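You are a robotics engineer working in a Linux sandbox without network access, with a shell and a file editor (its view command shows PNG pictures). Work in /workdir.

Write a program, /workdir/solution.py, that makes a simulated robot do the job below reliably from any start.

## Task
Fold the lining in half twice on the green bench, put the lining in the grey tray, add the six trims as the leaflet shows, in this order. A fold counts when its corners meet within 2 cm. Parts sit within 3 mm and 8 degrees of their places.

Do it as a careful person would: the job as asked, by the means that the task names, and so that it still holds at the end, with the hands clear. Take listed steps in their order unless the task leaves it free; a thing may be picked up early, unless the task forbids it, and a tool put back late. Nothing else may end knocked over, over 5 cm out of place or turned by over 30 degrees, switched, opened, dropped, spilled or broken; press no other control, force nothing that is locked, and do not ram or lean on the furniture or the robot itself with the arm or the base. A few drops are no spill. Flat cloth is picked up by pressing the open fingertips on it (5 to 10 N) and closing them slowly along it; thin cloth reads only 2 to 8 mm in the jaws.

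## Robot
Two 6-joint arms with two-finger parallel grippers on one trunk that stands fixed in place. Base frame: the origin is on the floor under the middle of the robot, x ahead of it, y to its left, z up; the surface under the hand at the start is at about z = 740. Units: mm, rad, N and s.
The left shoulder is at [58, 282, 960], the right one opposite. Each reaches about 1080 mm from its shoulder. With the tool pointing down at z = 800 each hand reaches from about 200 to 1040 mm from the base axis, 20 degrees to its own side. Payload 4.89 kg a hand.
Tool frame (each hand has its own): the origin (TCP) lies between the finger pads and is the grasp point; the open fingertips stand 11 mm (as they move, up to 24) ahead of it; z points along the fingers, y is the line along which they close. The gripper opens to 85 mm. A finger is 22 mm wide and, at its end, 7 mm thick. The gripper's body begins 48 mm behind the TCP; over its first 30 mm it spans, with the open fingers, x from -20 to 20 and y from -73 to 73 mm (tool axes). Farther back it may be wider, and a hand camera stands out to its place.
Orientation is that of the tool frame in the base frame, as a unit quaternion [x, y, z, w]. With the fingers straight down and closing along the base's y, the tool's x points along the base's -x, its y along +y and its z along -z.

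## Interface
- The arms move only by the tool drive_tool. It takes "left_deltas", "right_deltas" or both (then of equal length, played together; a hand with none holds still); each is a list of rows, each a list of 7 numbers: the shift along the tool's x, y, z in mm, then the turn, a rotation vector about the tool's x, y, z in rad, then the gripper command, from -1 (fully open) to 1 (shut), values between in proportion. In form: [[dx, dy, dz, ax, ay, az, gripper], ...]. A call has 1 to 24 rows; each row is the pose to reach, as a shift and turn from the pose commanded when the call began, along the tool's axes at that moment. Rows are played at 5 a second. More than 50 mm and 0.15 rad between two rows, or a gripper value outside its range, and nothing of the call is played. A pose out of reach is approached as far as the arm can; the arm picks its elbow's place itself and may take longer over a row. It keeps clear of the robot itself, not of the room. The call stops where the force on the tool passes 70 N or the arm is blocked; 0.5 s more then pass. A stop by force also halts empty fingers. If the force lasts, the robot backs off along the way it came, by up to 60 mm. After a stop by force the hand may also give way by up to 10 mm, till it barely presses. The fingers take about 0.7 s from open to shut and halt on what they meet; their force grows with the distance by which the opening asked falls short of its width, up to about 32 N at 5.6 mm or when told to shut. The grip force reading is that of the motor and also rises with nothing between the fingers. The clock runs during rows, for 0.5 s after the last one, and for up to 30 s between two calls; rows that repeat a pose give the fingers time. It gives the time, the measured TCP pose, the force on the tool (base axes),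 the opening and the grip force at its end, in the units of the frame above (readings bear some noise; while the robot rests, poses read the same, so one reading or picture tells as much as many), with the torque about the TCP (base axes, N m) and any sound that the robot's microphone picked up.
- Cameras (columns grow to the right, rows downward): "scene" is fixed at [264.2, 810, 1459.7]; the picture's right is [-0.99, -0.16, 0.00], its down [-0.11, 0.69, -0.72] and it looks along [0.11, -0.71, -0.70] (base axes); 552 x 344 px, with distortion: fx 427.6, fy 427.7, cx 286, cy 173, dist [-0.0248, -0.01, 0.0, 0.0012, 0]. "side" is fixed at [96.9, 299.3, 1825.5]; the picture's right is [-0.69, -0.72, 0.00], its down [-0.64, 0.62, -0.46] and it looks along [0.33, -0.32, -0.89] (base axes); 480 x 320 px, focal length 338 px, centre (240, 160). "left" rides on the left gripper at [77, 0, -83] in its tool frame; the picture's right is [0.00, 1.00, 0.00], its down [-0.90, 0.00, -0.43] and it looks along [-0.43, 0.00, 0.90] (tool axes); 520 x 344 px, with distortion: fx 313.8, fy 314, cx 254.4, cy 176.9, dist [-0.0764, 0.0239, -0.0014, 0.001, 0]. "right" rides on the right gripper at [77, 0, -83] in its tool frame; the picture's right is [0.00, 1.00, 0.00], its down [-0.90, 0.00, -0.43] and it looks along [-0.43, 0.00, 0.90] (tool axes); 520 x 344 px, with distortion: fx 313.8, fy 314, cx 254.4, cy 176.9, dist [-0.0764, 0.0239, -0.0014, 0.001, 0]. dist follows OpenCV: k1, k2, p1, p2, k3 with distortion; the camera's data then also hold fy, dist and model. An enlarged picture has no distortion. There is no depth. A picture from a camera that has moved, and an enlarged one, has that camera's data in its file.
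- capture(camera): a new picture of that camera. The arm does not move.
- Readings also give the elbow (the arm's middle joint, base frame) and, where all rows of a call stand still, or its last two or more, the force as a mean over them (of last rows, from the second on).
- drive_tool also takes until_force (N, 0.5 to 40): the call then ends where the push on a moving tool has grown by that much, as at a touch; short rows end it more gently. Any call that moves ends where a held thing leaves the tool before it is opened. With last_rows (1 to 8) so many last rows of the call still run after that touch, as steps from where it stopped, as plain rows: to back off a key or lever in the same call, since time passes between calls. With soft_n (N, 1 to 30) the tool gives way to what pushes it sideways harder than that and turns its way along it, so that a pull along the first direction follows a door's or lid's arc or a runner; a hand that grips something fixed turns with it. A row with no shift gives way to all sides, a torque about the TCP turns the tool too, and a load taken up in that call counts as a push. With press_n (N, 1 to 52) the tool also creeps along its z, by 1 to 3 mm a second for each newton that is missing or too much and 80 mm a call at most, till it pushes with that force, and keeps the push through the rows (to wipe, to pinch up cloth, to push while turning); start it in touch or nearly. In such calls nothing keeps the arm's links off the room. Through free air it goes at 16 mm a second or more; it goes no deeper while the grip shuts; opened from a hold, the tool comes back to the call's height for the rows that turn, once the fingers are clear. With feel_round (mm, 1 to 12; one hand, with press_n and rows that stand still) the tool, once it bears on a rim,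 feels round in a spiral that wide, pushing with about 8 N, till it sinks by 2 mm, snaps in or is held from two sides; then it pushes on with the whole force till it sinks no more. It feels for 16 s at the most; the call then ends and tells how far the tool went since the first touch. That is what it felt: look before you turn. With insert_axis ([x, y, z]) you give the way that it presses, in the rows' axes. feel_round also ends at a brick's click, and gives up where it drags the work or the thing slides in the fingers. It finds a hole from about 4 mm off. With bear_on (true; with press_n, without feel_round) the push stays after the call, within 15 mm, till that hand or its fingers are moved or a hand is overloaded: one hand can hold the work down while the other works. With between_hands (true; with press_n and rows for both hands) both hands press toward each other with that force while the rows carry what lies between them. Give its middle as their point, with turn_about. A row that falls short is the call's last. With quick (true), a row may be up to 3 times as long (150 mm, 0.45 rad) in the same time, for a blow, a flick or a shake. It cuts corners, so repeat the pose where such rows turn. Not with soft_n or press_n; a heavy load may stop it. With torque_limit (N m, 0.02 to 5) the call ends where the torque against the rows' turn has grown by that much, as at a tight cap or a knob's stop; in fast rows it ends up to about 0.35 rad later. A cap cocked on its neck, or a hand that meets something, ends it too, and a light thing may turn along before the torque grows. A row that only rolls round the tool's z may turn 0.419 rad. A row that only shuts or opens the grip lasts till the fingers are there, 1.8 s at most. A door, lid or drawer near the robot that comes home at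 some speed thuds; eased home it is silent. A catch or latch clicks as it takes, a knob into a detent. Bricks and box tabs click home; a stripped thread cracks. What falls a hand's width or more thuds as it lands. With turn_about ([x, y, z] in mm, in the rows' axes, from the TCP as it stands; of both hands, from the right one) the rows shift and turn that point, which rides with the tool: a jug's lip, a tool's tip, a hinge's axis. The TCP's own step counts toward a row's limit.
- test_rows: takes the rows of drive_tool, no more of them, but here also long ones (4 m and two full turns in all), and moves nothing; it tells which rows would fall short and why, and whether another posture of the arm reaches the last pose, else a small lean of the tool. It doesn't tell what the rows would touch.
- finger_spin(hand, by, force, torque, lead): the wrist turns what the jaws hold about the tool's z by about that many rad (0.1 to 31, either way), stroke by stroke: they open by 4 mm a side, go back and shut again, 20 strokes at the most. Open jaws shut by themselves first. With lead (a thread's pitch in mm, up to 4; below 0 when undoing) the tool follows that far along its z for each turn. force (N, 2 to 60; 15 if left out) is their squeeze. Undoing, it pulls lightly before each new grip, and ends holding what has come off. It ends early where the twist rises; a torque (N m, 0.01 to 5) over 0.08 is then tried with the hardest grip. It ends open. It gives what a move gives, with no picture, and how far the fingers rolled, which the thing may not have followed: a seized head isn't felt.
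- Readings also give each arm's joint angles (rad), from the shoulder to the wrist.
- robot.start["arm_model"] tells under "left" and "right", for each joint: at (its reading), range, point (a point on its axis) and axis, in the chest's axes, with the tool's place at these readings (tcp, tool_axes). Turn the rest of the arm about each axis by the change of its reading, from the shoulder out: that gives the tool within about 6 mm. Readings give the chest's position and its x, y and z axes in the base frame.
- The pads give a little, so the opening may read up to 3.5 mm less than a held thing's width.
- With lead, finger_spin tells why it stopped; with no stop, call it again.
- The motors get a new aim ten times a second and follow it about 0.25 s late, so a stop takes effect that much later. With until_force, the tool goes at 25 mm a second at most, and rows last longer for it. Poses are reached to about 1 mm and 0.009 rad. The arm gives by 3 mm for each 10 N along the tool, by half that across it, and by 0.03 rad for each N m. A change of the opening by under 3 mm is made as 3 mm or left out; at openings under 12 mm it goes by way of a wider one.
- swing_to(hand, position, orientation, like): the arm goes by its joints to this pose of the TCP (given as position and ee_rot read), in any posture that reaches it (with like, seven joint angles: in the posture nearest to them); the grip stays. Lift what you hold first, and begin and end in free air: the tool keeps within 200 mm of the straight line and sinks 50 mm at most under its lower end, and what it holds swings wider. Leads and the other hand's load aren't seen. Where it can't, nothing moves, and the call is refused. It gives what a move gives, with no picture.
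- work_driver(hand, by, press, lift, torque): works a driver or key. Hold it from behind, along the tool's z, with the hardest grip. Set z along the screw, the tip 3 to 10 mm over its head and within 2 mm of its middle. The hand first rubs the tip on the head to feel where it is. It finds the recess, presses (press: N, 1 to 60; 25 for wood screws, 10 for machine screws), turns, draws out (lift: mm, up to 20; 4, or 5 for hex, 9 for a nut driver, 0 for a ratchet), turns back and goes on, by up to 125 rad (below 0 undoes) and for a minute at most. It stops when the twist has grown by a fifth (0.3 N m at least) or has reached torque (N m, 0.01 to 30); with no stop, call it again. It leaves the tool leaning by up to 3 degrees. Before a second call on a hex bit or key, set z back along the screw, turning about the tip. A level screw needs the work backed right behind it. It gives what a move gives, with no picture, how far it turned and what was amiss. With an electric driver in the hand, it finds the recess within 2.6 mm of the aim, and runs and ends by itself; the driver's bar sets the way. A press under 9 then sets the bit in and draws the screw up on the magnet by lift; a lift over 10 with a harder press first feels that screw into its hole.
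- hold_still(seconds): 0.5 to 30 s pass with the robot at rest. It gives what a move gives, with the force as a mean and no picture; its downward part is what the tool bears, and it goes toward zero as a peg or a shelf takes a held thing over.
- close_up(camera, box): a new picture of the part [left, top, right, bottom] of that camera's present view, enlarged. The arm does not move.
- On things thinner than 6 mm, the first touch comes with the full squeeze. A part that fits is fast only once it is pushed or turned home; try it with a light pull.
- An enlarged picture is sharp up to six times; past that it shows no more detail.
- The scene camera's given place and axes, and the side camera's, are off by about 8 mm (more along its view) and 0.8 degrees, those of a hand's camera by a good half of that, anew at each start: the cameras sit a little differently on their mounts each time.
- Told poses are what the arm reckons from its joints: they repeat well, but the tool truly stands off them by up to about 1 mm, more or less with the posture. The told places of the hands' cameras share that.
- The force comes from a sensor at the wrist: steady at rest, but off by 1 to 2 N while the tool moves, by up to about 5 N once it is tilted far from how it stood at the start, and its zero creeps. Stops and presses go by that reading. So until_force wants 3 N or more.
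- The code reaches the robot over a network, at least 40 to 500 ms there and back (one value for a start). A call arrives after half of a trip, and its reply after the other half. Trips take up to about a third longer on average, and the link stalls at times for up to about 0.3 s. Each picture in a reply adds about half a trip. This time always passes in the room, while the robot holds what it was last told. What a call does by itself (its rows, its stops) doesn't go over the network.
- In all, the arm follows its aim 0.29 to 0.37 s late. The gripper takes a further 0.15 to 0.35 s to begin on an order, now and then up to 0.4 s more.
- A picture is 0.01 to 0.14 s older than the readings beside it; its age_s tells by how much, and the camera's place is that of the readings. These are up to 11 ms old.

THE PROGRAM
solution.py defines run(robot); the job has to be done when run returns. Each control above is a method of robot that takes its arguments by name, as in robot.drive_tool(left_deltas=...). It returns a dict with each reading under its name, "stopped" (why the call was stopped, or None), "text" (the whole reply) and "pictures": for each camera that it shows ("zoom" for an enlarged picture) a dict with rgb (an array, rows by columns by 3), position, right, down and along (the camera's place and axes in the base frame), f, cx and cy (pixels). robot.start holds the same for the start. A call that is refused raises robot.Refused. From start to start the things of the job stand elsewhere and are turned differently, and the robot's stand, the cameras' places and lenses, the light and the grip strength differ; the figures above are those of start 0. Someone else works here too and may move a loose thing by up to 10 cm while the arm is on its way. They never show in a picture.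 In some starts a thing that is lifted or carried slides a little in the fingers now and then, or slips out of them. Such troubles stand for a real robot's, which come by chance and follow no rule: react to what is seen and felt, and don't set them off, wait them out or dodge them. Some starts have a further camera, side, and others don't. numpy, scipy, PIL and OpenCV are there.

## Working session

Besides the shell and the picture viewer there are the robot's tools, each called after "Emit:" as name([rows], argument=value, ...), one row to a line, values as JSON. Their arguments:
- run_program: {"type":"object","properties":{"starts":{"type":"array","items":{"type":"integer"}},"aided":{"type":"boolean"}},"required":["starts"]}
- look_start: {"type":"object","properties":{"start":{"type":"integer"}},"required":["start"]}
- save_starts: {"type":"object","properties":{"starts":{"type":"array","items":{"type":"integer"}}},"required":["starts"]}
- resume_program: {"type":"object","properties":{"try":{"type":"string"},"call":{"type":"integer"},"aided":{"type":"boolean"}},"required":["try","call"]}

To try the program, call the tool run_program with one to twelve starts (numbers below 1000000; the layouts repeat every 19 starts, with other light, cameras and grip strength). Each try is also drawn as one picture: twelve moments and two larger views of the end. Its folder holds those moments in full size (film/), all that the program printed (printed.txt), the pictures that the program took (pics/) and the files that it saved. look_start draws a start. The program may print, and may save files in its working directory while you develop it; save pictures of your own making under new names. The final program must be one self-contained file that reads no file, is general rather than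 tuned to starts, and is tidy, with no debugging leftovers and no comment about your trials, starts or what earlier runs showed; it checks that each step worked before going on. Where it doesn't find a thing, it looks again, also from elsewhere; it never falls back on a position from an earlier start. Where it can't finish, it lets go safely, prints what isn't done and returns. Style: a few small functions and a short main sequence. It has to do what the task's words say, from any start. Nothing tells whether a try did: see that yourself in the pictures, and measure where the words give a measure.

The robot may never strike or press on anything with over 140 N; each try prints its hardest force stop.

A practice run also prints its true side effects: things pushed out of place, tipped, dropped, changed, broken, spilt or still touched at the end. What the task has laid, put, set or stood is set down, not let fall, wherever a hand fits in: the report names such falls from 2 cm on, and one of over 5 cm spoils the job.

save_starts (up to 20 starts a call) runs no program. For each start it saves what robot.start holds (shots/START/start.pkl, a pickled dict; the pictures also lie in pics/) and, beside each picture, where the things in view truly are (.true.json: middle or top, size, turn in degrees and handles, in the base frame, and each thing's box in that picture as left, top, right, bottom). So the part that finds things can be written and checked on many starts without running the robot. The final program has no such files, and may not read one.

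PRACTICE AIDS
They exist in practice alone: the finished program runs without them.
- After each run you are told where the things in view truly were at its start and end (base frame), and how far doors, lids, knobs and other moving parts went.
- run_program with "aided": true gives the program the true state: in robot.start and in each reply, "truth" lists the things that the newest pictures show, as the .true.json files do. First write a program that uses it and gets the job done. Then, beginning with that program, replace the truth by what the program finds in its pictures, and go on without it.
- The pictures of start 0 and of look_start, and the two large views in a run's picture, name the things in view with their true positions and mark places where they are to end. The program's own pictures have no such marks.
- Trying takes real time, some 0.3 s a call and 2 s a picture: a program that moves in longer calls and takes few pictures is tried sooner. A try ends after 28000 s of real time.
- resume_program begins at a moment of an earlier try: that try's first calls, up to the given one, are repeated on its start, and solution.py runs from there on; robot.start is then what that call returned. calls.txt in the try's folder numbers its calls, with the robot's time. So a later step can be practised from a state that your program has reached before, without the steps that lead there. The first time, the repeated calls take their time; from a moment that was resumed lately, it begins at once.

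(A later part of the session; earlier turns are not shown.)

```bash
cd /workdir && cat dev/p5_fold.py dev/p8_main.py
```

```text
# ---------------------------------------------------------------- folding the lining

def first_fold(rig, bench, ends):
    """Lifts the lining by the ends of its middle line and drapes it towards the robot; tells where the crease ends."""
    across = ends['left'] - ends['right']
    half = np.linalg.norm(across) / 2
    pinch(rig, {hand: (end - SIGN[hand] * unit(across) * INSET, tool(heading(across) - 90 - 90 * SIGN[hand]))
                for hand, end in ends.items()}, 42.)
    crease = np.array([max(370, bench.site[0] - 115), bench.site[1]])

    def poses(hand, *way):
        return [off_body(hand, at(crease + [x, SIGN[hand] * (half - INSET)], BENCH + height),
                         turn(Y, -trail * (hand == 'right')) @ tool(-90 * SIGN[hand])) for x, height, trail in way]

    rig.move({hand: [(rig.place(hand) + 155 * Z, None), *poses(hand, (215, 148, 0))] for hand in HANDS}, step=15)
    rig.wait(1.5)
    holding(rig, HANDS)
    note('hang')
    rig.move({hand: poses(hand, (135, 118, 3), (40, 32, 10), (0, 8, 10)) for hand in HANDS}, step=20)
    end = rig.tips('left')[:2]
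    rig.grip(HANDS, 8, 14, 24, 24, 24)
    rig.move({hand: [(rig.place(hand) - rig.axes(hand)[:, 2] * 45, None)] for hand in HANDS}, step=8)
    return end


def is_strip(lining):
    return np.abs(lining.size - [SIDE / 2 + 3, SIDE + 4]).max() < 9 and lining.fill > 0.94


def raise_end(rig, end):
    """The right hand takes the standing crease at its left end and lifts it; tells where the two corners stand out."""
    rig.opening['right'] = 44
    rig.move({'right': [by_tips(at(end, BENCH + height), tool(90)) for height in (150, 30)]})
    rig.go('right', *by_tips(at(end, BENCH + 5), tool(90)), step=8)
    rig.grip(['right'], *np.linspace(44, 0, 8)[1:], 0, 0, 0)
    if rig.gap('right') < 0.8:
        rig.shift(['right'], 25 * Z)
        pinch(rig, {'right': (end - [4, 0], tool(90))}, 38., -1)
    lift = [by_tips(at(end, BENCH) + [68 * k * k, -58 * k * k, 134 * k],
                    turn(Y, -20 * k) @ turn(X, 32 * k) @ tool(90)) for k in (1 / 3, 2 / 3, 1)]
    for attempt in range(3):
        rig.move({'right': lift[1::-1] + lift[1:] if attempt else lift}, step=10)
        holding(rig, ['right'])
        corner, parted = sight_corners(rig)
        if parted < 18:
            break
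    return corner


def sight_corners(rig):
    """Where the raised corners are, seen from two sides, and how far they have parted."""
    top = rig.tips('right') - INSET * rig.axes('right')[:, 0]
    guess = top + 135 * rig.axes('right')[:, 2]
    rig.opening['left'] = 60
    rig.go('left', guess + [0, 150, 190], tool(45, -25))
    places, rays, parted = [], [], 0
    for aside in (-15, 115):
        rig.go('left', guess + [aside, 75, 125], tool(90, -42))
        rig.wait()
        view = rig.look('left')
        tips = hanging_tips(view, guess)
        places, rays = places + [view.place], rays + [unit(tips.mean(0))]
        parted = max(parted, np.linalg.norm(np.ptp(tips, axis=0)) * np.linalg.norm(guess - view.place))
    corner, miss = meeting(places, rays)
    note('corner', corner, round(miss), round(parted), top)
    if miss > 12 or abs(np.linalg.norm(corner - top) - 140) > 25:
        raise Failed('the corners of the lining were not found')
    return corner, parted


def take_corners(rig, corner):
    """The left hand takes both layers beside the raised corners."""
    top = rig.tips('right') - INSET * rig.axes('right')[:, 0]
    pointing = tool(-100, 60)[:, 2]

    def grasp(back):
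        down = unit(corner - top)
        up = -unit(down - pointing * (down @ pointing))
        return by_tips(corner - 30 * down + pointing * (20 - back), np.c_[up, np.cross(pointing, up), pointing])

    rig.go('left', *grasp(45), step=30)
    rig.go('left', *grasp(0), step=8)
    rig.grip(['left'], *np.linspace(60, 0, 10)[1:], 0, 0, 0)
    holding(rig, HANDS)
    note('held', rig)


def sight_tail(rig, guess):
    """The outer corner of the strip's end that lies on the bench, and the direction of that end."""
    rig.wait()
    seen = Lining(rig.look('left'), BENCH + 3)
    corner = min(seen.corners(), key=lambda c: np.linalg.norm(c.place - guess)) if seen.area else None
    if corner is None or np.linalg.norm(corner.place - guess) > 45:
        raise Failed('the other end of the lining was not seen')
    edges = [unit(corner.place - seen.outline[(corner.index + k) % len(seen.outline)]) for k in (-70, 70)]
    return corner.place, max(edges, key=lambda edge: edge[0])


def second_fold(rig, bench, strip):
    """Draws the strip towards the tray by its held end, and lays this end on the other."""
    width = np.linalg.norm(rig.tips('left') - rig.tips('right')) - 3

    def tips(xy, height, over, trail, ahead=X[:2], slack=0):
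        """Both hands' fingertips and axes; `over` is how far the end has been turned over, in degrees."""
        square = turn(Z, heading(ahead))
        return {'left': (at(xy, BENCH + height), square @ turn(Y, 11) @ turn(X, trail) @ tool()),
                'right': (at(xy - ahead * (width - slack), BENCH + height + 2),
                          square @ turn(Y, np.interp(over, [135, 170], [-18, -10])) @ tool(90 - over))}

    def carry(*stages):
        rig.move({hand: [by_tips(*stage[hand]) for stage in stages] for hand in HANDS}, step=12)
        holding(rig, HANDS)

    def goal():
        """Where the left fingertips let go: a wider hold is nearer to the corners, and a slanting tail swings back."""
        spare, slant = np.clip(width - 111, -8, 8), heading(ahead)
        return corner + ahead * (spare + 0.3 * slant - 34) + leftward(ahead) * (0.8 * spare + 0.25 * slant + 24.5)

    tail = np.array([strip.edge(strip.middle, strip.ahead)[0], np.clip(-200, *bench.site[1] + [-40, 35])])
    x = tail[0] - 30
    start = {hand: (rig.tips(hand), rig.axes(hand)) for hand in HANDS}
    level = tips(np.array([x, start['right'][0][1] + 20]), 115, 55, -30)
    stages = []
    for k in np.linspace(0.2, 1, 5):
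        mixed = {hand: start[hand][0] * (1 - k) + level[hand][0] * k for hand in HANDS}
        mixed['left'] = mixed['right'] + unit(mixed['left'] - mixed['right']) * width
        stages.append({hand: (mixed[hand], blend(start[hand][1], level[hand][1], k)) for hand in HANDS})
    carry(*stages, tips(np.array([x, tail[1] + 170]), 150, 70, -15), tips(np.array([x, tail[1] + 150]), 185, 85, -2))
    corner, ahead = sight_tail(rig, tail)
    trail = next(t for t in range(30, -1, -3) if t < 3 or np.linalg.norm(
        wrist('left', *by_tips(*tips(corner - [30, -21], 12, 180, t, ahead)['left']))[0][:2] - SHOULDER['left']) < REACH)
    for leg, stages in enumerate(([(130, 140, 100, 0.2, 0), (65, 100, 135, 0.5, 0.5), (35, 62, 155, 0.8, 1)],
                                  [(12, 38, 172, 1, 1), (0, 12, 180, 1, 1)])):
        if leg:
            corner, ahead = sight_tail(rig, corner)
        back = leftward(ahead)
        note('tail', corner, heading(ahead), width, np.array([30., 21.]), trail)
        carry(*[tips(goal() + back * short, height, over, trail * share, ahead, 9 * slack) for short, height, over, share, slack in stages])
    note('down', rig)
    rig.grip(['right'], 8, 14, 20, 20, 20)
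    out = -unit(rig.axes('right')[:, 2] + 0.2 * at(ahead, 0))
    rig.shift(['right'], 45 * out, step=6)
    rig.shift(['right'], 60 * Z)
    rig.go('right', *off_body('right', rig.tips('right') + [-75, 0, 50], rig.axes('right')))
    rig.shift(['right'], 120 * Z)
    rig.grip(['left'], 8, 14, 20, 20, 20)
    rig.move({'left': [by_tips(*tips(goal() - back * way, height, 180, trail * share, ahead)['left']) for way, height, share in ((25, 20, 1), (45, 25, 0.5))]}, step=5)
    rig.shift(['left'], 40 * Z, step=10)
    rig.move({'left': [(rig.place('left') + [20, 30, 80], None), (rig.place('left') + [40, 300, 200], tool())]})
    return corner + (back - ahead) * SIDE / 4


def is_packet(lining, fill=0.88):
    return np.abs(lining.size - SIDE / 2 - 3).max() < 18 and lining.fill > fill


def put_in_tray(rig, packet, home, back):
    """Gathers the packet's spine between the fingers and draws it over the tray's wall, to lie at `home`."""
    spine = packet.edge(packet.middle, packet.across)
    depth, opening = 61., 69.
    axes = tool(heading(packet.ahead))
    pinch(rig, {'left': (spine + packet.across * (opening / 2 - depth), turn(at(packet.ahead, 0), -2) @ axes)}, opening, -1, 12)
    held = rig.tips('left')[:2]
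    end, square = home + back * (packet.size[1] / 2 - depth + 18), tool(heading(back) - 90)
    note('stage', 'shut')
    rig.move({'left': [by_tips(at(held + packet.across * far, BENCH + height), axes) for far, height in ((5, 25), (25, 50))]}, step=12)
    note('stage', 'up')
    rig.move({'left': [by_tips(at(end - back * short, BENCH + height), square) for short, height in ((150, 50), (40, 42), (0, 16))]}, step=12)
    holding(rig, ['left'])
    note('stage', 'in')
    rig.grip(['left'], 8, 14, 20, 26, 26, 26)
    rig.shift(['left'], 80 * Z, step=15)


def stroke(rig, packet, back):
    """One fingertip holds the packet's spine down while the other one draws the top layer flat."""
    centre, axes = packet.edge(packet.middle - 40 * leftward(back), back) - 36 * back, tool(heading(back) - 90)
    rig.opening['left'] = 50
    rig.go('left', *by_tips(at(centre, BENCH + 55), axes))
    rig.go('left', *by_tips(at(centre, BENCH + 10), axes), step=10)
    openings = [50] * 7 + [*np.linspace(50, OPEN, 10)[1:], OPEN, OPEN]
    rig.press({'left': [[0, (50 - now) / 2, 0, 0, 0, 0, now] for now in openings]}, 14)
    rig.shift(['left'], 50 * Z, step=15)


# ---------------------------------------------------------------- the job

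def fold_lining(rig, bench):
    """Spreads the lining and folds it twice; tells how it lies then."""
    end = first_fold(rig, bench, spread_out(rig, bench))
    strip = find_lining(rig, end + [60, -140])
    if not is_strip(strip):
        raise Failed('the first fold has come out askew')
    take_corners(rig, raise_end(rig, end))
    packet = find_lining(rig, second_fold(rig, bench, strip))
    if not is_packet(packet):
        raise Failed('the second fold has come out askew')
    return packet


def packet_in_tray(rig, tray):
    home = tray.point(COMPARTMENT)
    for distance in (300, 380):
        packet = Lining(rig.look_at('left', home, distance), home[2] + 4)
        if packet.area and is_packet(packet, 0.8) and np.all(np.abs((packet.outline - home[:2]) @ tray.axes[:2, :2]) < [108, 128]):
            return packet
    raise Failed('the lining does not lie folded in the tray')


def stow_lining(rig, packet):
    """Puts the folded lining in the tray's compartment; tells where the tray is."""
    park(rig, 'right')
    tray = find_tray(rig)
    home, back = tray.point(COMPARTMENT), tray.axes[:2, 1]
    put_in_tray(rig, packet, home[:2] + 12 * back, back)
    packet = laid = packet_in_tray(rig, tray)
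    note('stowed', packet, 0)
    for _ in range(3):
        if (laid.middle - packet.middle) @ back < 10:       # once it is taut, the packet follows the stroke as a whole
            stroke(rig, packet, back)
            packet = packet_in_tray(rig, tray)
            note('stowed', packet, _ + 1)
    return tray


def run(robot):
    rig = Rig(robot)
    to_do = ['fold the lining', 'put it in the tray'] + [f'add the {shape.name}' for shape, _, _ in KIT]
    try:
        packet = fold_lining(rig, survey(rig))
        to_do.pop(0)
        tray = stow_lining(rig, packet)
        to_do.pop(0)
        for done in range(len(KIT)):
            add_trim(rig, tray, KIT[:done])
            to_do.pop(0)
    except (Failed, robot.Refused) as failure:
        print(f'Stopped, as {failure}. Not done: {", ".join(to_do)}.')
        put_down(rig)
    with suppress(Failed, robot.Refused):
        rig.rise(HANDS, TRAVEL - 100)
```

```bash
cd /workdir && cat dev/p1_core.py
```

```text
"""Spreads the lining, folds it twice, lays it in the tray and adds the six trims.

Lengths are in mm, in the base frame. Everything is found with the two hand cameras.
"""
import re
from contextlib import suppress
from itertools import product

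import cv2
import numpy as np
from scipy import ndimage
from scipy.optimize import least_squares
from scipy.signal import find_peaks
from scipy.spatial.transform import Rotation

HANDS = ('left', 'right')
SHOULDER = {'left': np.array([60., 420.]), 'right': np.array([60., -420.])}
REACH = 880.            # from a shoulder's axis, with the tool pointing down
BENCH = 740.
TRAVEL = 1080.          # tool height that clears everything on the bench
OPEN = 85.
FINGERS = 24.           # the shut fingertips stand this far ahead of the TCP
X, Y, Z = np.eye(3)
CAMERA_AT = np.array([77., 0., -83.])
CAMERA_AXIS = np.array([-0.4305, 0., 0.9026])
CAMERA_TILT = 25.5


class Failed(Exception):
    """A step could not be done."""


# ---------------------------------------------------------------- geometry

def unit(v):
    return np.asarray(v, float) / np.linalg.norm(v)


def at(xy, z):
    return np.array([xy[0], xy[1], z], float)


def heading(v):
    return np.degrees(np.arctan2(v[1], v[0]))


def bearing(degrees):
    return np.stack([np.cos(np.radians(degrees)), np.sin(np.radians(degrees))], -1)


def leftward(v):
    return np.array([-v[1], v[0]])


def turned(xy, degrees):
    return xy[..., :1] * bearing(degrees) + xy[..., 1:] * bearing(degrees + 90)


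def half_turn(degrees, around=0.):
    """The angle, give or take half turns, that lies nearest to `around`."""
    return (degrees - around + 90) % 180 - 90 + around


def tool(yaw=0., lean=0.):
    """Tool axes: fingers down, leaning away from the camera's side by `lean`, turned by `yaw`."""
    return Rotation.from_euler('yz', [180 - lean, yaw], degrees=True).as_matrix()


def turn(axis, degrees):
    return Rotation.from_rotvec(unit(axis) * np.radians(degrees)).as_matrix()


def blend(axes, other, share):
    return axes @ Rotation.from_rotvec(Rotation.from_matrix(axes.T @ other).as_rotvec() * share).as_matrix()


def reach_of_fingers(opening):
    return FINGERS - 13 * (opening / OPEN) ** 3


def by_tips(tips, axes):
    """The pose that puts the shut fingertips at `tips`."""
    return tips - axes[:, 2] * FINGERS, axes


def wrist(hand, place, axes):
    """Where the wrist and the forearm's end stand for a pose of the tool, and the heading of the arm."""
    side = 1 if hand == 'right' else -1
    centre = place - 242 * axes[:, 2]
    out = centre[:2] - SHOULDER[hand]
    course = heading(out) - side * np.degrees(np.arcsin(min(134 / np.linalg.norm(out), 1)))
    inward = side * at(leftward(bearing(course)), 0)
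    return centre, centre + 100 * side * unit(np.cross(inward, axes[:, 2])) - 127 * inward, course


def twist(hand, place, axes):
    """How far the wrist is rolled for that pose; it stops just short of half a turn either way."""
    return (heading(axes[:, 1]) - 90 - wrist(hand, place, axes)[2] + 180) % 360 - 180


def off_body(hand, tips, axes):
    """The pose at `tips`, leaning outward as far as it takes to keep the wrist off the robot."""
    for lean in range(45):
        place, leaning = by_tips(tips, turn(Y, lean) @ axes)
        if np.linalg.norm(wrist(hand, place, leaning)[0][:2] - SHOULDER[hand]) > np.interp(place[2], [850, 1090], [290, 180]):
            break
    return place, leaning


def meeting(places, rays):
    """The point nearest to all the rays, and by how much they miss it."""
    across = np.eye(3) - np.asarray(rays)[:, :, None] * np.asarray(rays)[:, None]
    point = np.linalg.solve(across.sum(0), np.einsum('nij,nj->i', across, places))
    return point, np.linalg.norm(np.einsum('nij,nj->ni', across, point - places), axis=1).max()


# ---------------------------------------------------------------- cameras

class View:
    """A picture with its camera; `fix` corrects the camera's place on its mount."""

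    def __init__(self, picture, fix=np.zeros(6)):
        told = np.array([picture['right'], picture['down'], picture['along']]).T
        self.picture, self.rgb = picture, np.array(picture['rgb'], order='C')
        self.place = picture['position'] + told @ fix[:3]
        self.axes = told @ Rotation.from_rotvec(fix[3:]).as_matrix()
        self.lens = np.array([[picture['f'], 0, picture['cx']],
                              [0, picture.get('fy', picture['f']), picture['cy']], [0, 0, 1]])
        self.dist = np.array(picture.get('dist', np.zeros(5)), float)
        self.shades = {}

    def shade(self, blur):
        if blur not in self.shades:
            self.shades[blur] = np.log(cv2.GaussianBlur(self.rgb.astype(np.float32), (0, 0), blur) + 10)
        return self.shades[blur]

    def shows(self, pixels):
        """Whether those pixels lie in the picture and beside the open fingers."""
        aside, down = np.moveaxis((pixels - self.lens[:2, 2]) / np.diag(self.lens)[:2], -1, 0)
        return np.all((pixels > 0) & (pixels < self.rgb.shape[1::-1]), -1) & ((down < 0.17) | (np.abs(aside) < 0.33))

    def rays(self, pixels):
        flat = cv2.undistortPoints(np.reshape(pixels, (-1, 1, 2)).astype(float), self.lens, self.dist)[:, 0]
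        rays = np.c_[flat, np.ones(len(flat))] @ self.axes.T
        return rays / np.linalg.norm(rays, axis=1, keepdims=True)

    def points(self, pixels, z):
        rays = self.rays(pixels)
        return self.place + rays * (z - self.place[2]) / rays[:, 2:]

    def pixels(self, points):
        seen = (np.asarray(points, float) - self.place) @ self.axes
        depth = np.maximum(seen[..., 2], 1.)
        x, y = seen[..., 0] / depth, seen[..., 1] / depth
        k1, k2, p1, p2, k3 = self.dist
        r2 = np.minimum(x * x + y * y, 2.)
        gain = 1 + r2 * (k1 + r2 * (k2 + r2 * k3))
        bent = np.stack([x * gain + 2 * p1 * x * y + p2 * (r2 + 2 * x * x),
                         y * gain + 2 * p2 * x * y + p1 * (r2 + 2 * y * y)], -1)
        return bent * np.diag(self.lens)[:2] + self.lens[:2, 2]

    def plan(self, origin, size, z, cell=1.):
        """The picture laid on the level z: rows run along x and columns along y from `origin`."""
        x, y = np.meshgrid(*(o + np.arange(0, s, cell) for o, s in zip(origin, size)), indexing='ij')
        uv = self.pixels(np.stack([x, y, np.full_like(x, z)], -1)).astype(np.float32)
        return cv2.remap(self.rgb, uv[..., 0], uv[..., 1], cv2.INTER_CUBIC)


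def feature_tracks(pictures):
    """Rows of (track, picture, column, row) for the features that three pictures or more share."""
    beside_fingers = np.full(pictures[0]['rgb'].shape[:2], 255, np.uint8)
    beside_fingers[215:, :165] = beside_fingers[215:, 345:] = 0
    sift = cv2.SIFT_create(contrastThreshold=0.02, enable_precise_upscale=True)
    found = [sift.detectAndCompute(cv2.cvtColor(p['rgb'], cv2.COLOR_RGB2GRAY), beside_fingers) for p in pictures]
    tracks = {}
    for i, (spots, marks) in enumerate(found):
        for j, (other_spots, other_marks) in enumerate(found):
            if i != j and min(len(spots), len(other_spots)) > 2:
                for best, second in cv2.BFMatcher().knnMatch(marks, other_marks, 2):
                    if best.distance < 0.75 * second.distance:
                        track = tracks.setdefault((i, best.queryIdx), [(i, *spots[best.queryIdx].pt)])
                        track.append((j, *other_spots[best.trainIdx].pt))
    return np.array([(n, *sight) for n, track in enumerate(tracks.values()) if len(track) > 2 for sight in track])


def mount_error(pictures):
    """The shift and turn of a hand camera that make the rays to shared features meet."""
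    scale = np.array([5, 5, 5, .01, .01, .01])

    def misses(x, sights):
        track = sights[:, 0].astype(int)
        rays, places = np.zeros((2, len(sights), 3))
        for j in np.unique(sights[:, 1]).astype(int):
            view, mine = View(pictures[j], x * scale), sights[:, 1] == j
            rays[mine], places[mine] = view.rays(sights[mine, 2:]), view.place
        across = np.eye(3) - rays[:, :, None] * rays[:, None]
        a, b = np.zeros((track.max() + 1, 3, 3)) + 1e-9 * np.eye(3), np.zeros((track.max() + 1, 3, 1))
        np.add.at(a, track, across)
        np.add.at(b, track, across @ places[:, :, None])
        towards = np.linalg.solve(a, b)[track, :, 0] - places
        return pictures[0]['f'] * np.cross(rays, towards / np.linalg.norm(towards, axis=1, keepdims=True))

    sights, x = feature_tracks(pictures), np.zeros(6)
    for gate in (12, 3, 1.2):
        if len(sights) < 100:
            return None
        kept = sights[~np.isin(sights[:, 0], sights[np.linalg.norm(misses(x, sights), axis=1) > gate, 0])]
        if len(kept) < 100:
            return None
        x = least_squares(lambda v: np.r_[misses(v, kept).ravel(), v], x, loss='soft_l1', f_scale=gate / 4).x
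    return x * scale


# ---------------------------------------------------------------- motion

class Rig:
    """The robot, moved by poses in the base frame."""

    def __init__(self, robot):
        self.robot, self.state = robot, robot.start
        self.opening = {hand: OPEN for hand in HANDS}
        self.fix = {hand: np.zeros(6) for hand in HANDS}

    def place(self, hand):
        return np.array(self.state[hand + '_position'], float)

    def axes(self, hand):
        return Rotation.from_quat(self.state[hand + '_ee_rot']).as_matrix()

    def tips(self, hand):
        return self.place(hand) + self.axes(hand)[:, 2] * FINGERS

    def gap(self, hand):
        return self.state[hand + '_finger_gap']

    def force(self, hand):
        return np.array(self.state[hand + '_wrist_force'], float)

    def drive(self, rows, **options):
        """Plays rows of (shift, turn, opening) for each hand; tells the row that ended the call early, if any."""
        deltas = {hand + '_deltas': [[*map(float, row[:6]), float(np.clip(1 - 2 * row[6] / OPEN, -1, 1))] for row in r]
                  for hand, r in rows.items()}
        self.state = self.robot.drive_tool(**deltas, **options)
        stop = self.state['stopped'] or ''
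        short = np.array(re.findall(r'row (\d+):.*?short by ([\d.]+) mm and ([\d.]+) rad', self.state['text']), float)
        ends = [int(row) for row in re.findall(r'in row (\d+)', stop)] + [int(row) for row, _, _ in short]
        last = min(ends) - 1 if ends else None
        self.opening.update({hand: r[-1 if last is None else min(last, len(r) - 1)][6] for hand, r in rows.items()})
        if any(mm > 8 or rad > 0.08 for _, mm, rad in short):
            raise Failed('an arm could not get where it had to')
        if stop and not (self.touched() or 'left the tool' in stop or 'feel_round' in options):
            raise Failed('a hand met something')
        return last

    def touched(self):
        return 'as much as was asked' in (self.state['stopped'] or '')

    def press(self, rows, force):
        """Plays rows without turns while the tools press, going on where the cloth shifts in the fingers."""
        rows = {hand: np.array(r, float) for hand, r in rows.items()}
        while len(next(iter(rows.values()))):
            last = self.drive(rows, press_n=force)
            if last is None:
                break
            rows = {hand: r[last + 1:] - np.r_[r[min(last, len(r) - 1), :6], 0] for hand, r in rows.items()}

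    def plot(self, paths, step):
        """Poses at most `step` apart through each hand's goals, starting where it stands."""
        poses = {hand: [(self.place(hand), self.axes(hand))] for hand in paths}
        for goals in zip(*paths.values()):
            legs = {hand: (*poses[hand][-1], place, poses[hand][-1][1] if axes is None else axes)
                    for hand, (place, axes) in zip(paths, goals)}
            count = 1 + int(max(max(np.linalg.norm(end - start) / step, Rotation.from_matrix(old.T @ new).magnitude() / 0.14)
                                for start, old, end, new in legs.values()))
            for hand, (start, old, end, new) in legs.items():
                poses[hand] += [(start + (end - start) * k, blend(old, new, k)) for k in np.arange(1, count + 1) / count]
        return poses

    def move(self, paths, step=48., tries=25, **options):
        """Moves each hand through its list of (place, axes), in time with the other; tells if a touch ended it."""
        poses = self.plot(paths, step)
        count = len(next(iter(poses.values()))) - 1
        for first in range(0, count, 24):
            rows = {}
            for hand, track in poses.items():
                origin, frame = track[first]
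                rows[hand] = [[*frame.T @ (place - origin), *Rotation.from_matrix(frame.T @ axes).as_rotvec(),
                               self.opening[hand]] for place, axes in track[first + 1:first + 25]]
            last = self.drive(rows, **options)
            if self.touched():
                return True
            if last is not None and not tries:
                raise Failed('an arm could not get where it had to')
            if last is not None:
                rest = min(first + last + 2, count + (not self.state['stopped']))
                return self.move({hand: track[rest:] for hand, track in poses.items()}, step, tries - 1, **options)
        return False

    def route(self, hand, place, axes):
        """The poses of a way to that pose on which the wrist does not roll against its stop."""
        old, new = twist(hand, self.place(hand), self.axes(hand)), twist(hand, place, axes)
        middle = (self.place(hand) + place) / 2
        return [(middle, tool(wrist(hand, middle, tool())[2] + (old + new) / 2))] * int(abs(new - old) > 140) + [(place, axes)]

    def reaches(self, hand, path):
        origin, frame = self.place(hand), self.axes(hand)
        rows = [[*frame.T @ (place - origin), *Rotation.from_matrix(frame.T @ axes).as_rotvec(), 0.] for place, axes in path]
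        return 'hand would fall short' not in self.robot.test_rows(**{hand + '_deltas': np.array(rows).tolist()})['text']

    def go(self, hand, place, axes=None, **options):
        return self.move({hand: [(place, axes)]}, **options)

    def shift(self, hands, by, **options):
        return self.move({hand: [(self.place(hand) + by, None)] for hand in hands}, **options)

    def rise(self, hands, z):
        """Up to that height; on the way an outstretched arm is drawn in, and a hand near its shoulder moves off."""
        paths = {}
        for hand in hands:
            place = self.place(hand)
            near, far = place[:2] - SHOULDER[hand], wrist(hand, place, self.axes(hand))[0][:2] - SHOULDER[hand]
            aside = unit(near) * max(330 - np.linalg.norm(near), 0) - unit(far) * max(np.linalg.norm(far) - 830, 0)
            if place[2] < z - 3:
                paths[hand] = [(at(place[:2] + aside, z), None)]
        if paths:
            self.move(paths)

    def grip(self, hands, *openings):
        while openings:
            last = self.drive({hand: [[0] * 6 + [opening] for opening in openings] for hand in hands})
            openings = () if last is None else openings[last + 1:]

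    def wait(self, seconds=0.5):
        self.state = self.robot.hold_still(seconds=seconds)

    def look(self, hand, box=None):
        if box is None:
            return View(self.robot.capture(camera=hand)['pictures'][hand], self.fix[hand])
        return View(self.robot.close_up(camera=hand, box=box)['pictures']['zoom'], self.fix[hand])

    def look_at(self, hand, target, distance, yaw=0., slant=0., roll=0., box=None):
        """A picture of `target` from that far, slanting outward by `slant` or as far as the reach needs, and sideways by `roll`."""
        for slant in np.arange(slant, slant + 41, 4):
            axes = turn(at(bearing(yaw), 0), roll) @ tool(yaw, slant - CAMERA_TILT)
            place = target - axes @ (CAMERA_AXIS * distance + CAMERA_AT)
            if np.linalg.norm(wrist(hand, place, axes)[1] - at(SHOULDER[hand], 960)) < 795:
                break
        self.opening[hand] = OPEN
        self.move({hand: self.route(hand, place, axes)})
        self.wait()
        return self.look(hand, box)
```

```bash
cd /workdir && cat dev/p2_clothsee.py dev/p3_survey.py
```

```text
# ---------------------------------------------------------------- seeing the lining

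SIDE = 315.             # of the square lining
MAP_ORIGIN, MAP_SIZE = np.array([100., -950.]), np.array([800., 1400.])


def hsv(rgb, blur=1.):
    return np.moveaxis(cv2.cvtColor(cv2.GaussianBlur(rgb, (0, 0), blur), cv2.COLOR_RGB2HSV).astype(float), -1, 0)


def largest(mask):
    labels, count = ndimage.label(mask)
    return labels == 1 + np.argmax(np.bincount(labels.ravel())[1:]) if count else mask


def is_lining(rgb):
    """The patch that holds the most deep yellow, with its paler sheen."""
    hue, saturation, value = hsv(rgb)
    yellow = ndimage.binary_opening((hue > 16.5) & (hue < 36) & (saturation > 85) & (value > 35), iterations=2)
    labels, _ = ndimage.label(yellow)
    deep = np.bincount(labels[yellow & (saturation > 155) & (hue > 18.5)], minlength=1)
    return (labels == np.argmax(deep)) & (deep.max() > 200)


def warmth(rgb):
    return (rgb[..., 0] - rgb[..., 2]) / (rgb[..., 0] + rgb[..., 2] + 5)


def is_bench(rgb):
    hue, saturation, value = hsv(rgb)
    green = (hue > 45) & (hue < 95) & (saturation > 45) & (value > 15)
    if not green.any():
        return green
    return (np.abs(hue - np.median(hue[green])) < 10) & (saturation > 0.65 * np.median(saturation[green])) & (value > 15)


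class Lining:
    """The lining's outline and corners, from a picture taken above it."""

    def __init__(self, view, z=BENCH + 2):
        self.view, self.plan = view, view.plan(MAP_ORIGIN, MAP_SIZE, z)
        core = is_lining(self.plan)
        self.area, self.whole = 0., False
        if core.sum() < 4000:
            return
        soft = cv2.GaussianBlur(self.plan.astype(np.float32), (0, 0), 1.)
        near = ndimage.distance_transform_edt(~core)
        rim = 0.4 * np.median(soft[core], 0) + 0.6 * np.median(soft[(near > 5) & (near < 12)], 0)
        self.mask = ndimage.binary_fill_holes(largest((warmth(soft) > warmth(rim)) & (near < 15) | ndimage.binary_erosion(core, iterations=5)))
        outline = max(cv2.findContours(self.mask.astype(np.uint8), cv2.RETR_EXTERNAL, cv2.CHAIN_APPROX_NONE)[0], key=len)
        outline = ndimage.gaussian_filter1d(outline[:, 0, ::-1] + MAP_ORIGIN, 1.5, axis=0, mode='wrap')
        run = np.r_[0, np.cumsum(np.linalg.norm(np.diff(outline, axis=0), axis=1))]
        self.outline = np.stack([np.interp(np.arange(run[-1]), run, c) for c in outline.T], -1)
        self.area = float(self.mask.sum())
        self.centre = np.array(ndimage.center_of_mass(self.mask)) + MAP_ORIGIN
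        self.shade = np.log(soft[..., :2].sum(-1) + 1)
        self.whole = np.mean(self.plan[(near > 4) & (near < 8)].max(1) == 0) < 0.002
        middle, _, angle = cv2.minAreaRect(self.outline.astype(np.float32))
        self.middle, self.ahead = np.array(middle), bearing((angle + 45) % 90 - 45)
        self.across = leftward(self.ahead)
        self.size = np.ptp(self.outline @ np.c_[self.ahead, self.across], axis=0)
        self.fill = self.area / self.size.prod()

    def edge(self, start, way):
        """Where the outline is crossed on going from `start` along `way`."""
        along, aside = (self.outline - start) @ way, (self.outline - start) @ leftward(way)
        crossing = np.argsort(np.abs(aside) + 1e3 * (along < 0))[:16]
        return start + way * np.median(along[crossing])

    def twill(self, way):
        """The strength of the weave's ribs that lie across `way`."""
        ribs = np.clip(self.shade - ndimage.gaussian_filter(self.shade, 4), -0.03, 0.03) * ndimage.binary_erosion(self.mask, iterations=8)
        power = ndimage.gaussian_filter(np.abs(np.fft.fft2(ribs)) ** 2, (1.5, 2.5))
        waves = np.stack(np.meshgrid(*map(np.fft.fftfreq, ribs.shape), indexing='ij'), -1)
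        return power[(np.abs(waves @ way - 0.11) < 0.025) & (np.abs(waves @ leftward(way)) < 0.02)].max()

    def corners(self):
        """The outline's tips, the likeliest true corner first."""
        ahead, behind = (np.roll(self.outline, k, 0) - self.outline for k in (-16, 16))
        angle = np.degrees(np.arctan2(ahead[:, 0] * behind[:, 1] - ahead[:, 1] * behind[:, 0],
                                      np.sum(ahead * behind, 1))) % 360
        tips = np.flatnonzero((angle == ndimage.minimum_filter1d(angle, 31, mode='wrap')) & (angle < 140))
        return sorted((Corner(self, i) for i in tips), key=lambda corner: corner.doubt)


class Corner:
    """A tip of the outline: its place, its two edges, and how unlike a flat corner it is."""

    def __init__(self, lining, index):
        outline, self.index = lining.outline, index
        arms = [outline[(index + way * np.arange(5, 45)) % len(outline)] for way in (1, -1)]
        self.edges = [unit(arm[15:25].mean(0) - arm[:10].mean(0)) for arm in arms]
        self.place = outline[index]
        self.angle = np.degrees(np.arccos(np.clip(self.edges[0] @ self.edges[1], -1, 1)))
        normals = [np.array([-edge[1], edge[0]]) for edge in self.edges]
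        self.bend = max(np.abs((arm - arm[:25].mean(0)) @ n).max() for arm, n in zip(arms, normals))
        self.blunt = max(abs((self.place - arm[:25].mean(0)) @ n) for arm, n in zip(arms, normals))
        u, v = np.meshgrid(np.arange(6, 40, 2.), np.arange(6, 40, 2.))
        inside = self.place + u.reshape(-1, 1) * self.edges[0] + v.reshape(-1, 1) * self.edges[1]
        self.uneven = np.std(ndimage.map_coordinates(lining.shade, (inside - MAP_ORIGIN).T, order=1, mode='nearest'))
        self.doubt = np.linalg.norm([(self.angle - 88) / 15, self.bend / 5, self.blunt / 3, self.uneven / 0.04])


def hanging_tips(view, guess):
    """The rays to the lowest tips of the lining that hangs near `guess`."""
    hue, saturation, _ = hsv(view.rgb, 0.6)
    patch = ndimage.binary_propagation(is_lining(view.rgb), np.ones((3, 3)), (hue > 15) & (hue < 42) & (saturation > 85))
    lowest = (patch * np.arange(len(patch))[:, None]).max(0)
    columns, found = find_peaks(lowest, prominence=4, height=1)
    tips = np.c_[columns, found['peak_heights']]
    per_mm = view.lens[0, 0] / np.linalg.norm(guess - view.place)
    tips = tips[np.linalg.norm(tips - view.pixels(guess), axis=1) < 75 * per_mm]
    if not len(tips):
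        raise Failed('the corners of the lining were not seen')
    return view.rays(tips[tips[:, 1] > tips[:, 1].max() - 25 * per_mm])


# ---------------------------------------------------------------- the survey

PARK = {'left': np.array([450., 380., TRAVEL]), 'right': np.array([450., -420., TRAVEL])}
SURVEY = [([480, -60, BENCH], 540, 0, 0), ([630, -40, 800], 450, 0, 10), ([600, 40, 800], 420, 60, 30),
          ([630, -40, 800], 380, 0, 45), ([600, -100, 800], 420, -60, 30), ([520, 80, 780], 430, 0, 25)]


def park(rig, *hands):
    """Straight up, then out of the way."""
    rig.rise(hands, TRAVEL - 100)
    for hand in hands:
        rig.move({hand: rig.route(hand, PARK[hand], tool())})


def cells(xy, size):
    """The indices of those places in a map with cells of that size."""
    return tuple(np.moveaxis(np.clip((xy - MAP_ORIGIN) / size + 0.5, 0, MAP_SIZE / size - 1).astype(int), -1, 0))


class Bench:
    """Where the bench is bare (or under the lining): a site for folding, and a spot with room to turn the lining."""

    def __init__(self, views):
        plans = [view.plan(MAP_ORIGIN, MAP_SIZE, BENCH, 4.) for view in views]
        covered = [ndimage.binary_fill_holes(ndimage.binary_dilation(is_lining(plan), iterations=2)) for plan in plans]
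        bare = np.any([ndimage.binary_opening(is_bench(plan)) for plan in plans] + covered, 0)
        bare = largest(ndimage.binary_closing(bare, iterations=2))
        self.clearance = 4 * (ndimage.distance_transform_edt(bare) - ndimage.distance_transform_edt(~bare))
        self.wall = MAP_ORIGIN[1] + 4 * np.median(np.argmax(bare[80:130], 1))
        for depth in range(360, 300, -8):
            fits = np.argwhere(ndimage.minimum_filter(bare, (depth // 4, 109), mode='constant')) * 4 + MAP_ORIGIN
            fits = fits[(fits[:, 1] > -480) & (fits[:, 1] < 0)]
            if len(fits):
                break
        else:
            raise Failed('there is no room on the bench to spread the lining')
        self.site = fits[fits[:, 1] > fits[:, 1].max() - 10].mean(0)
        roomy = np.argwhere(self.clearance >= min(self.clearance.max(), 228)) * 4 + MAP_ORIGIN
        self.spot = roomy[np.argmin(np.linalg.norm(roomy - self.site, axis=1))]
        self.longest = 200.     # pull that may start near the shoulder, where the fingertips can judder
        self.scopes = np.array([[self.scope(MAP_ORIGIN + [x, y]) for y in np.arange(0, MAP_SIZE[1], 10)] for x in np.arange(0, MAP_SIZE[0], 10)])

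    def room(self, xy):
        return self.clearance[cells(xy, 4)]

    def scope(self, xy):
        """The room under the right wrist when that hand touches the bench at `xy`; none if the robot, the wall or a thing is in the way."""
        out = xy - SHOULDER['right']
        if not 185 < np.linalg.norm(out) < REACH or abs(leftward(unit(out)) @ xy) < 215 or self.room(xy) < 10:
            return 0
        centre, forearm, _ = wrist('right', *off_body('right', at(xy, BENCH), tool()))
        return self.room(centre[:2]) * (forearm[1] > self.wall + 85)

    def allows(self, start, end):
        """Whether the right hand can pull the cloth from `start` to `end`."""
        length, out, out_at_end = (np.linalg.norm(a - b, axis=-1) for a, b in
                                   ((end, start), (start, SHOULDER['right']), (end, SHOULDER['right'])))
        way = np.min([self.scopes[cells(start + (end - start) * share, 10)] for share in (0.3, 0.65, 1)], 0)
        free = (self.scopes[cells(start, 10)] > 30) & (way > 60) & (self.room(end + 40 * (end - start) / length[..., None]) > 5)
        return free & (out_at_end > 220) & ((out > 400) | (length < self.longest))


def survey(rig):
    """Finds how each hand's camera really sits, from its pictures of the leaflet and the tray."""
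    park(rig, *HANDS)
    views = []
    for hand in HANDS:
        pictures = []
        for shift in (0, -80, 80):
            pictures += [rig.look_at(hand, np.add(target, [0, shift, 0]), *how).picture for target, *how in SURVEY]
            fix = mount_error(pictures)
            if fix is not None:
                break
        else:
            raise Failed(f'the {hand} camera could not be calibrated')
        rig.fix[hand] = fix
        views += [View(picture, fix) for picture in pictures]
        if hand == 'right':
            views += [rig.look_at(hand, at([x, -500], BENCH), 540) for x in (620, 470)]
        else:
            park(rig, hand)
    return Bench(views)


def find_lining(rig, guess):
    """Looks from above until the whole lining is in the middle of the picture."""
    rig.rise(HANDS, TRAVEL - 100)
    if rig.place('left')[1] < 250:
        park(rig, 'left')
    elsewhere = [np.array(xy, float) for xy in ([450, -450], [450, -100], [600, -550], [450, 100])]
    for beyond in (50, 45, 15, 70, 30, 0, 50, 15):
        spot = np.clip(guess + [beyond, 0], [420, -560], [700, 60])
        lining = Lining(rig.look_at('right', at(spot, BENCH), 535))
        if lining.area and lining.whole and np.linalg.norm(lining.centre - guess) < 70:
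            return lining
        if not lining.area and not elsewhere:
            break
        guess = lining.centre if lining.area else elsewhere.pop(0)
    raise Failed('the lining was not found')
```

```bash
cd /workdir && cat dev/p6_trimsee.py
```

```text
# ---------------------------------------------------------------- seeing the tray and the trims

PLATE = 757.            # height of the tray's plate, which carries the pegs
RANDOM = np.random.default_rng(0)


def ring(radius, z, count, centre=(0, 0), span=180):
    """An edge is a list of short strokes, each a pair of points."""
    return [[at(centre + radius * bearing(a + more), z) for more in (-1, 1)] for a in (np.arange(count) * 2 + 1) * span / count - span]


def line(start, end, count):
    return [[np.add(start, np.subtract(end, start) * (k + more) / count) for more in (0.4, 0.6)] for k in range(count)]


def frame(xs, ys, z, count):
    corners = [(xs[0], ys[0], z), (xs[1], ys[0], z), (xs[1], ys[1], z), (xs[0], ys[1], z)]
    return sum((line(corners[k - 1], corners[k], count) for k in range(4)), [])


def flanks(upper, lower, count):
    """The sides of a round thing, between two (radius, z); x points towards the camera."""
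    return sum((line((0, way * upper[0], upper[1]), (0, way * lower[0], lower[1]), count) for way in (1, -1)), [])


class Shape:
    """A thing in its own frame: its edges, and points that have its colour. A trim's origin is the middle of its top."""

    def __init__(self, name, edges, colour=None, body=(), width=0., height=0., round_=True):
        self.name, self.edges, self.colour, self.body = name, np.array(edges), colour, np.array(body)
        self.width, self.height, self.round = width, height, round_


def spool(name, colour, radii, height):
    edges = sum((ring(radius, 0, 24) for radius in radii), ring(radii[0], -height, 12, span=80))
    return Shape(name, edges + flanks((radii[0], 0), (radii[0], -height), 4), colour,
                 np.mean(ring(0.7 * radii[0], -height / 4, 12), 1), 2 * radii[0], height)


WEBBING = spool('webbing roll', 'black', (28, 11.2, 9), 25)
ZIP_TAPE = spool('zip tape roll', 'blue', (25, 8.4, 6), 30)
BOBBIN = spool('bobbin', 'white', (12.6, 2.9), 11.5)
THREAD = 'red', np.mean(ring(7, -5.75, 12), 1)      # what a bobbin shows when it stands on its rim
CONE = Shape('thread cone', ring(11.1, 0, 20) + ring(6.5, 0, 12) + ring(11.1, -8.5, 8, span=80) + ring(17.5, -14, 16) +
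             ring(23.5, -67, 10, span=80) + ring(21.5, -72, 8, span=80) + ring(21.5, -78, 8, span=80) +
             flanks((17.5, -14), (23.5, -67), 10), 'red', np.mean(ring(15, -40, 12), 1), 38, 78)
BUCKLE = Shape('buckle', frame((-16, 16), (-32, 32), 0, 10) + frame((-16, 16), (-32, 32), -10, 8) +
               frame((-13.5, 13.5), (19, 28.6), 0, 4) + frame((-13.5, 13.5), (-19, -28.6), 0, 4), 'dark',
               np.mean(frame((-13, 13), (-17, 17), -2, 3), 1), 33, 10.3, False)
PEGS = [(130, 85, 35, 6.5), (133, 0, 51, 4), (130, -85, 34, 3.4), (74, 40, 20, 1.3), (74, 95, 20, 1.3)]
POCKET = np.array([75., -45.])
COMPARTMENT = np.array([-60., 0., -11.])
TRAY = Shape('tray', frame((-165, 45), (-125, 125), 10, 16) + line((40, -120, 10), (40, 120, 10), 10) +
             line((165, -125, 0), (165, 125, 0), 20) + sum((line((55, y, 0), (165, y, 0), 10) for y in (-125, 125)), []) +
             sum((ring(radius, z, 8, (x, y)) for x, y, z, radius in PEGS), []) +
             sum((frame(POCKET[0] + np.array([-a, a]), POCKET[1] + np.array([-b, b]), 8.2, 4)
                  for a, b in ((17.15, 32.8), (20, 35.7))), []), round_=False)


def tints(rgb, grey):
    """Where a picture has each trim's colour, judged against the grey of the tray."""
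    red, green, blue = np.moveaxis(np.log((cv2.GaussianBlur(rgb, (0, 0), 1.) + 4.) / (grey + 4)), -1, 0)
    plain = (np.abs(red - blue) < 0.25) & (green - red < 0.17)
    return {'black': plain & (green < -0.6), 'dark': plain & (green < 0.15), 'white': plain & (green > -0.5),
            'blue': (blue - red > 0.7) & (blue > green), 'red': red - green > 0.55}


def sample(image, pixels):
    flat = np.clip(pixels, -9, 9999).astype(np.float32).reshape(len(pixels), -1, 2)
    return cv2.remap(image, flat, None, cv2.INTER_LINEAR, borderMode=cv2.BORDER_REPLICATE).reshape(*pixels.shape[:-1], -1)


def match(views, shape, places, axes, reach):
    """For each pose, how well the pictures change across the shape's edges (0 to 1), looking `reach` to either side."""
    total = count = 0
    for view in views:
        facing = axes
        if shape.round:
            side = np.cross(axes[..., 2], view.place - places + 1e-3)
            side /= np.linalg.norm(side, axis=1, keepdims=True)
            facing = np.stack([np.cross(side, axes[..., 2]), side, axes[..., 2]], -1)
        strokes = view.pixels(places[:, None] + shape.edges.reshape(-1, 3) @ np.swapaxes(facing, 1, 2))
        middle, along = (strokes[:, ::2] + strokes[:, 1::2]) / 2, strokes[:, ::2] - strokes[:, 1::2]
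        step = max(round(2 * reach * view.lens[0, 0] / np.linalg.norm(places.mean(0) - view.place)) / 2, 1.)
        along *= step / (np.linalg.norm(along, axis=-1, keepdims=True) + 1e-9)
        shade = view.shade(step / 2)
        cross, run = (np.linalg.norm(sample(shade, middle + way) - sample(shade, middle - way), axis=-1)
                      for way in (along[..., ::-1] * [1, -1], along))
        shown = view.shows(middle)
        total, count = total + np.sum(shown * np.maximum(cross - run, 0) / (cross + 0.3), 1), count + shown.sum(1)
    return total / np.maximum(count, 60)


class Sighting:
    """A shape at a pose, refined until its edges lie on those in the pictures; `doubt` is in mm and degrees."""

    def __init__(self, views, shape, place, axes, doubt, finest=0.3):
        self.shape, self.place, self.axes = shape, place, axes
        self.refine(views, doubt, finest)

    def refine(self, views, doubt, finest=0.3):
        shape, place, axes = self.shape, self.place, self.axes
        centre, spread = np.zeros(6), np.diag(np.square(doubt, dtype=float))
        for reach in [*np.geomspace(max(doubt[0], finest), finest, 10)] + [finest] * 4:
            tries = RANDOM.multivariate_normal(centre, spread, 240, check_valid='ignore')
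            scores = match(views, shape, place + tries[:, :3], Rotation.from_rotvec(tries[:, 3:], degrees=True).as_matrix() @ axes, reach)
            best = tries[np.argsort(-scores)[:30]]
            centre, spread = best.mean(0), 0.8 * (best - centre).T @ (best - centre) / 30 + 0.15 * spread
        self.score = scores.max()
        self.place, self.axes = place + centre[:3], Rotation.from_rotvec(centre[3:], degrees=True).as_matrix() @ axes
        self.up = self.axes[:, 2]
        self.tilt = np.degrees(np.arccos(np.clip(self.up[2], -1, 1)))
        self.middle = self.place - self.up * shape.height / 2

    def point(self, own):
        return self.place + np.asarray(own) @ self.axes.T

    def cloud(self):
        return self.point(self.shape.edges.mean(1))


def grid(xs, ys, step):
    return np.stack(np.meshgrid(np.arange(*xs, step), np.arange(*ys, step)), -1).reshape(-1, 2)


def likeliest(places, scores, count, apart):
    """The indices of the best scores whose places lie that far apart."""
    scores, chosen = scores.copy(), []
    while len(chosen) < count and len(scores) and scores.max() > 0:
        chosen.append(np.argmax(scores))
        scores[np.linalg.norm(places - places[chosen[-1]], axis=1) < apart] = 0
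    return chosen


def tray_in(views):
    """The tray, wherever it stands in front of the robot."""
    xy = grid((330, 640), (-60, 340), 6)
    places, turns = np.c_[xy, np.full(len(xy), PLATE)], [turn(Z, yaw) for yaw in range(-20, 21, 4)]
    scores = np.array([match(views, TRAY, places, axes[None], 4) for axes in turns])
    return max((Sighting(views, TRAY, places[k], turns[scores[:, k].argmax()], (3, 3, 0, 0, 0, 1.5), 1)
                for k in likeliest(places, scores.max(0), 4, 12)), key=lambda tray: tray.score)


def trims_in(views, shape, grey, spots, toppled):
    """Where among `spots` such a trim may be, the likeliest first; with `toppled`, also on its side."""
    masks = [tints(view.rgb, grey) for view in views]

    def coloured(places, axes):
        colour, body = THREAD if shape is BOBBIN and abs(axes[0, 2, 2]) < 0.5 else (shape.colour, shape.body)
        pixels = [view.pixels(places[:, None] + body @ np.swapaxes(axes, 1, 2)) for view in views]
        return np.max([np.mean(sample(np.float32(mask[colour]), uv)[..., 0] * view.shows(uv), 1)
                       for view, mask, uv in zip(views, masks, pixels)], 0)

    rests = [(turn(Z, yaw), shape.height) for yaw in (range(1) if shape.round else range(0, 180, 12))]
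    rests += [(turn(Z, yaw) @ turn(Y, 93), shape.width / 2) for yaw in range(0, 360, 15) if shape.round and toppled]
    poses = []
    for axes, height in rests:
        places = np.c_[spots, np.full(len(spots), BENCH + 7 + height)]
        places = places[coloured(places, axes[None]) > 0.6]
        if len(places):
            scores = match(views, shape, places, np.tile(axes, (len(places), 1, 1)), 3)
            poses += [(scores[k], places[k], axes) for k in likeliest(places, scores, 6, 20)]
    if not poses:
        return []
    scores, places, axes = map(np.array, zip(*poses))
    found = [Sighting(views, shape, places[k], axes[k], (3, 3, 6, 8, 8, 6), 1) for k in likeliest(places, scores, 4, 20)]
    for trim in found:
        trim.score *= min(coloured(trim.place[None], trim.axes[None])[0] / 0.8, 1)
    return sorted(found, key=lambda trim: -trim.score)
```

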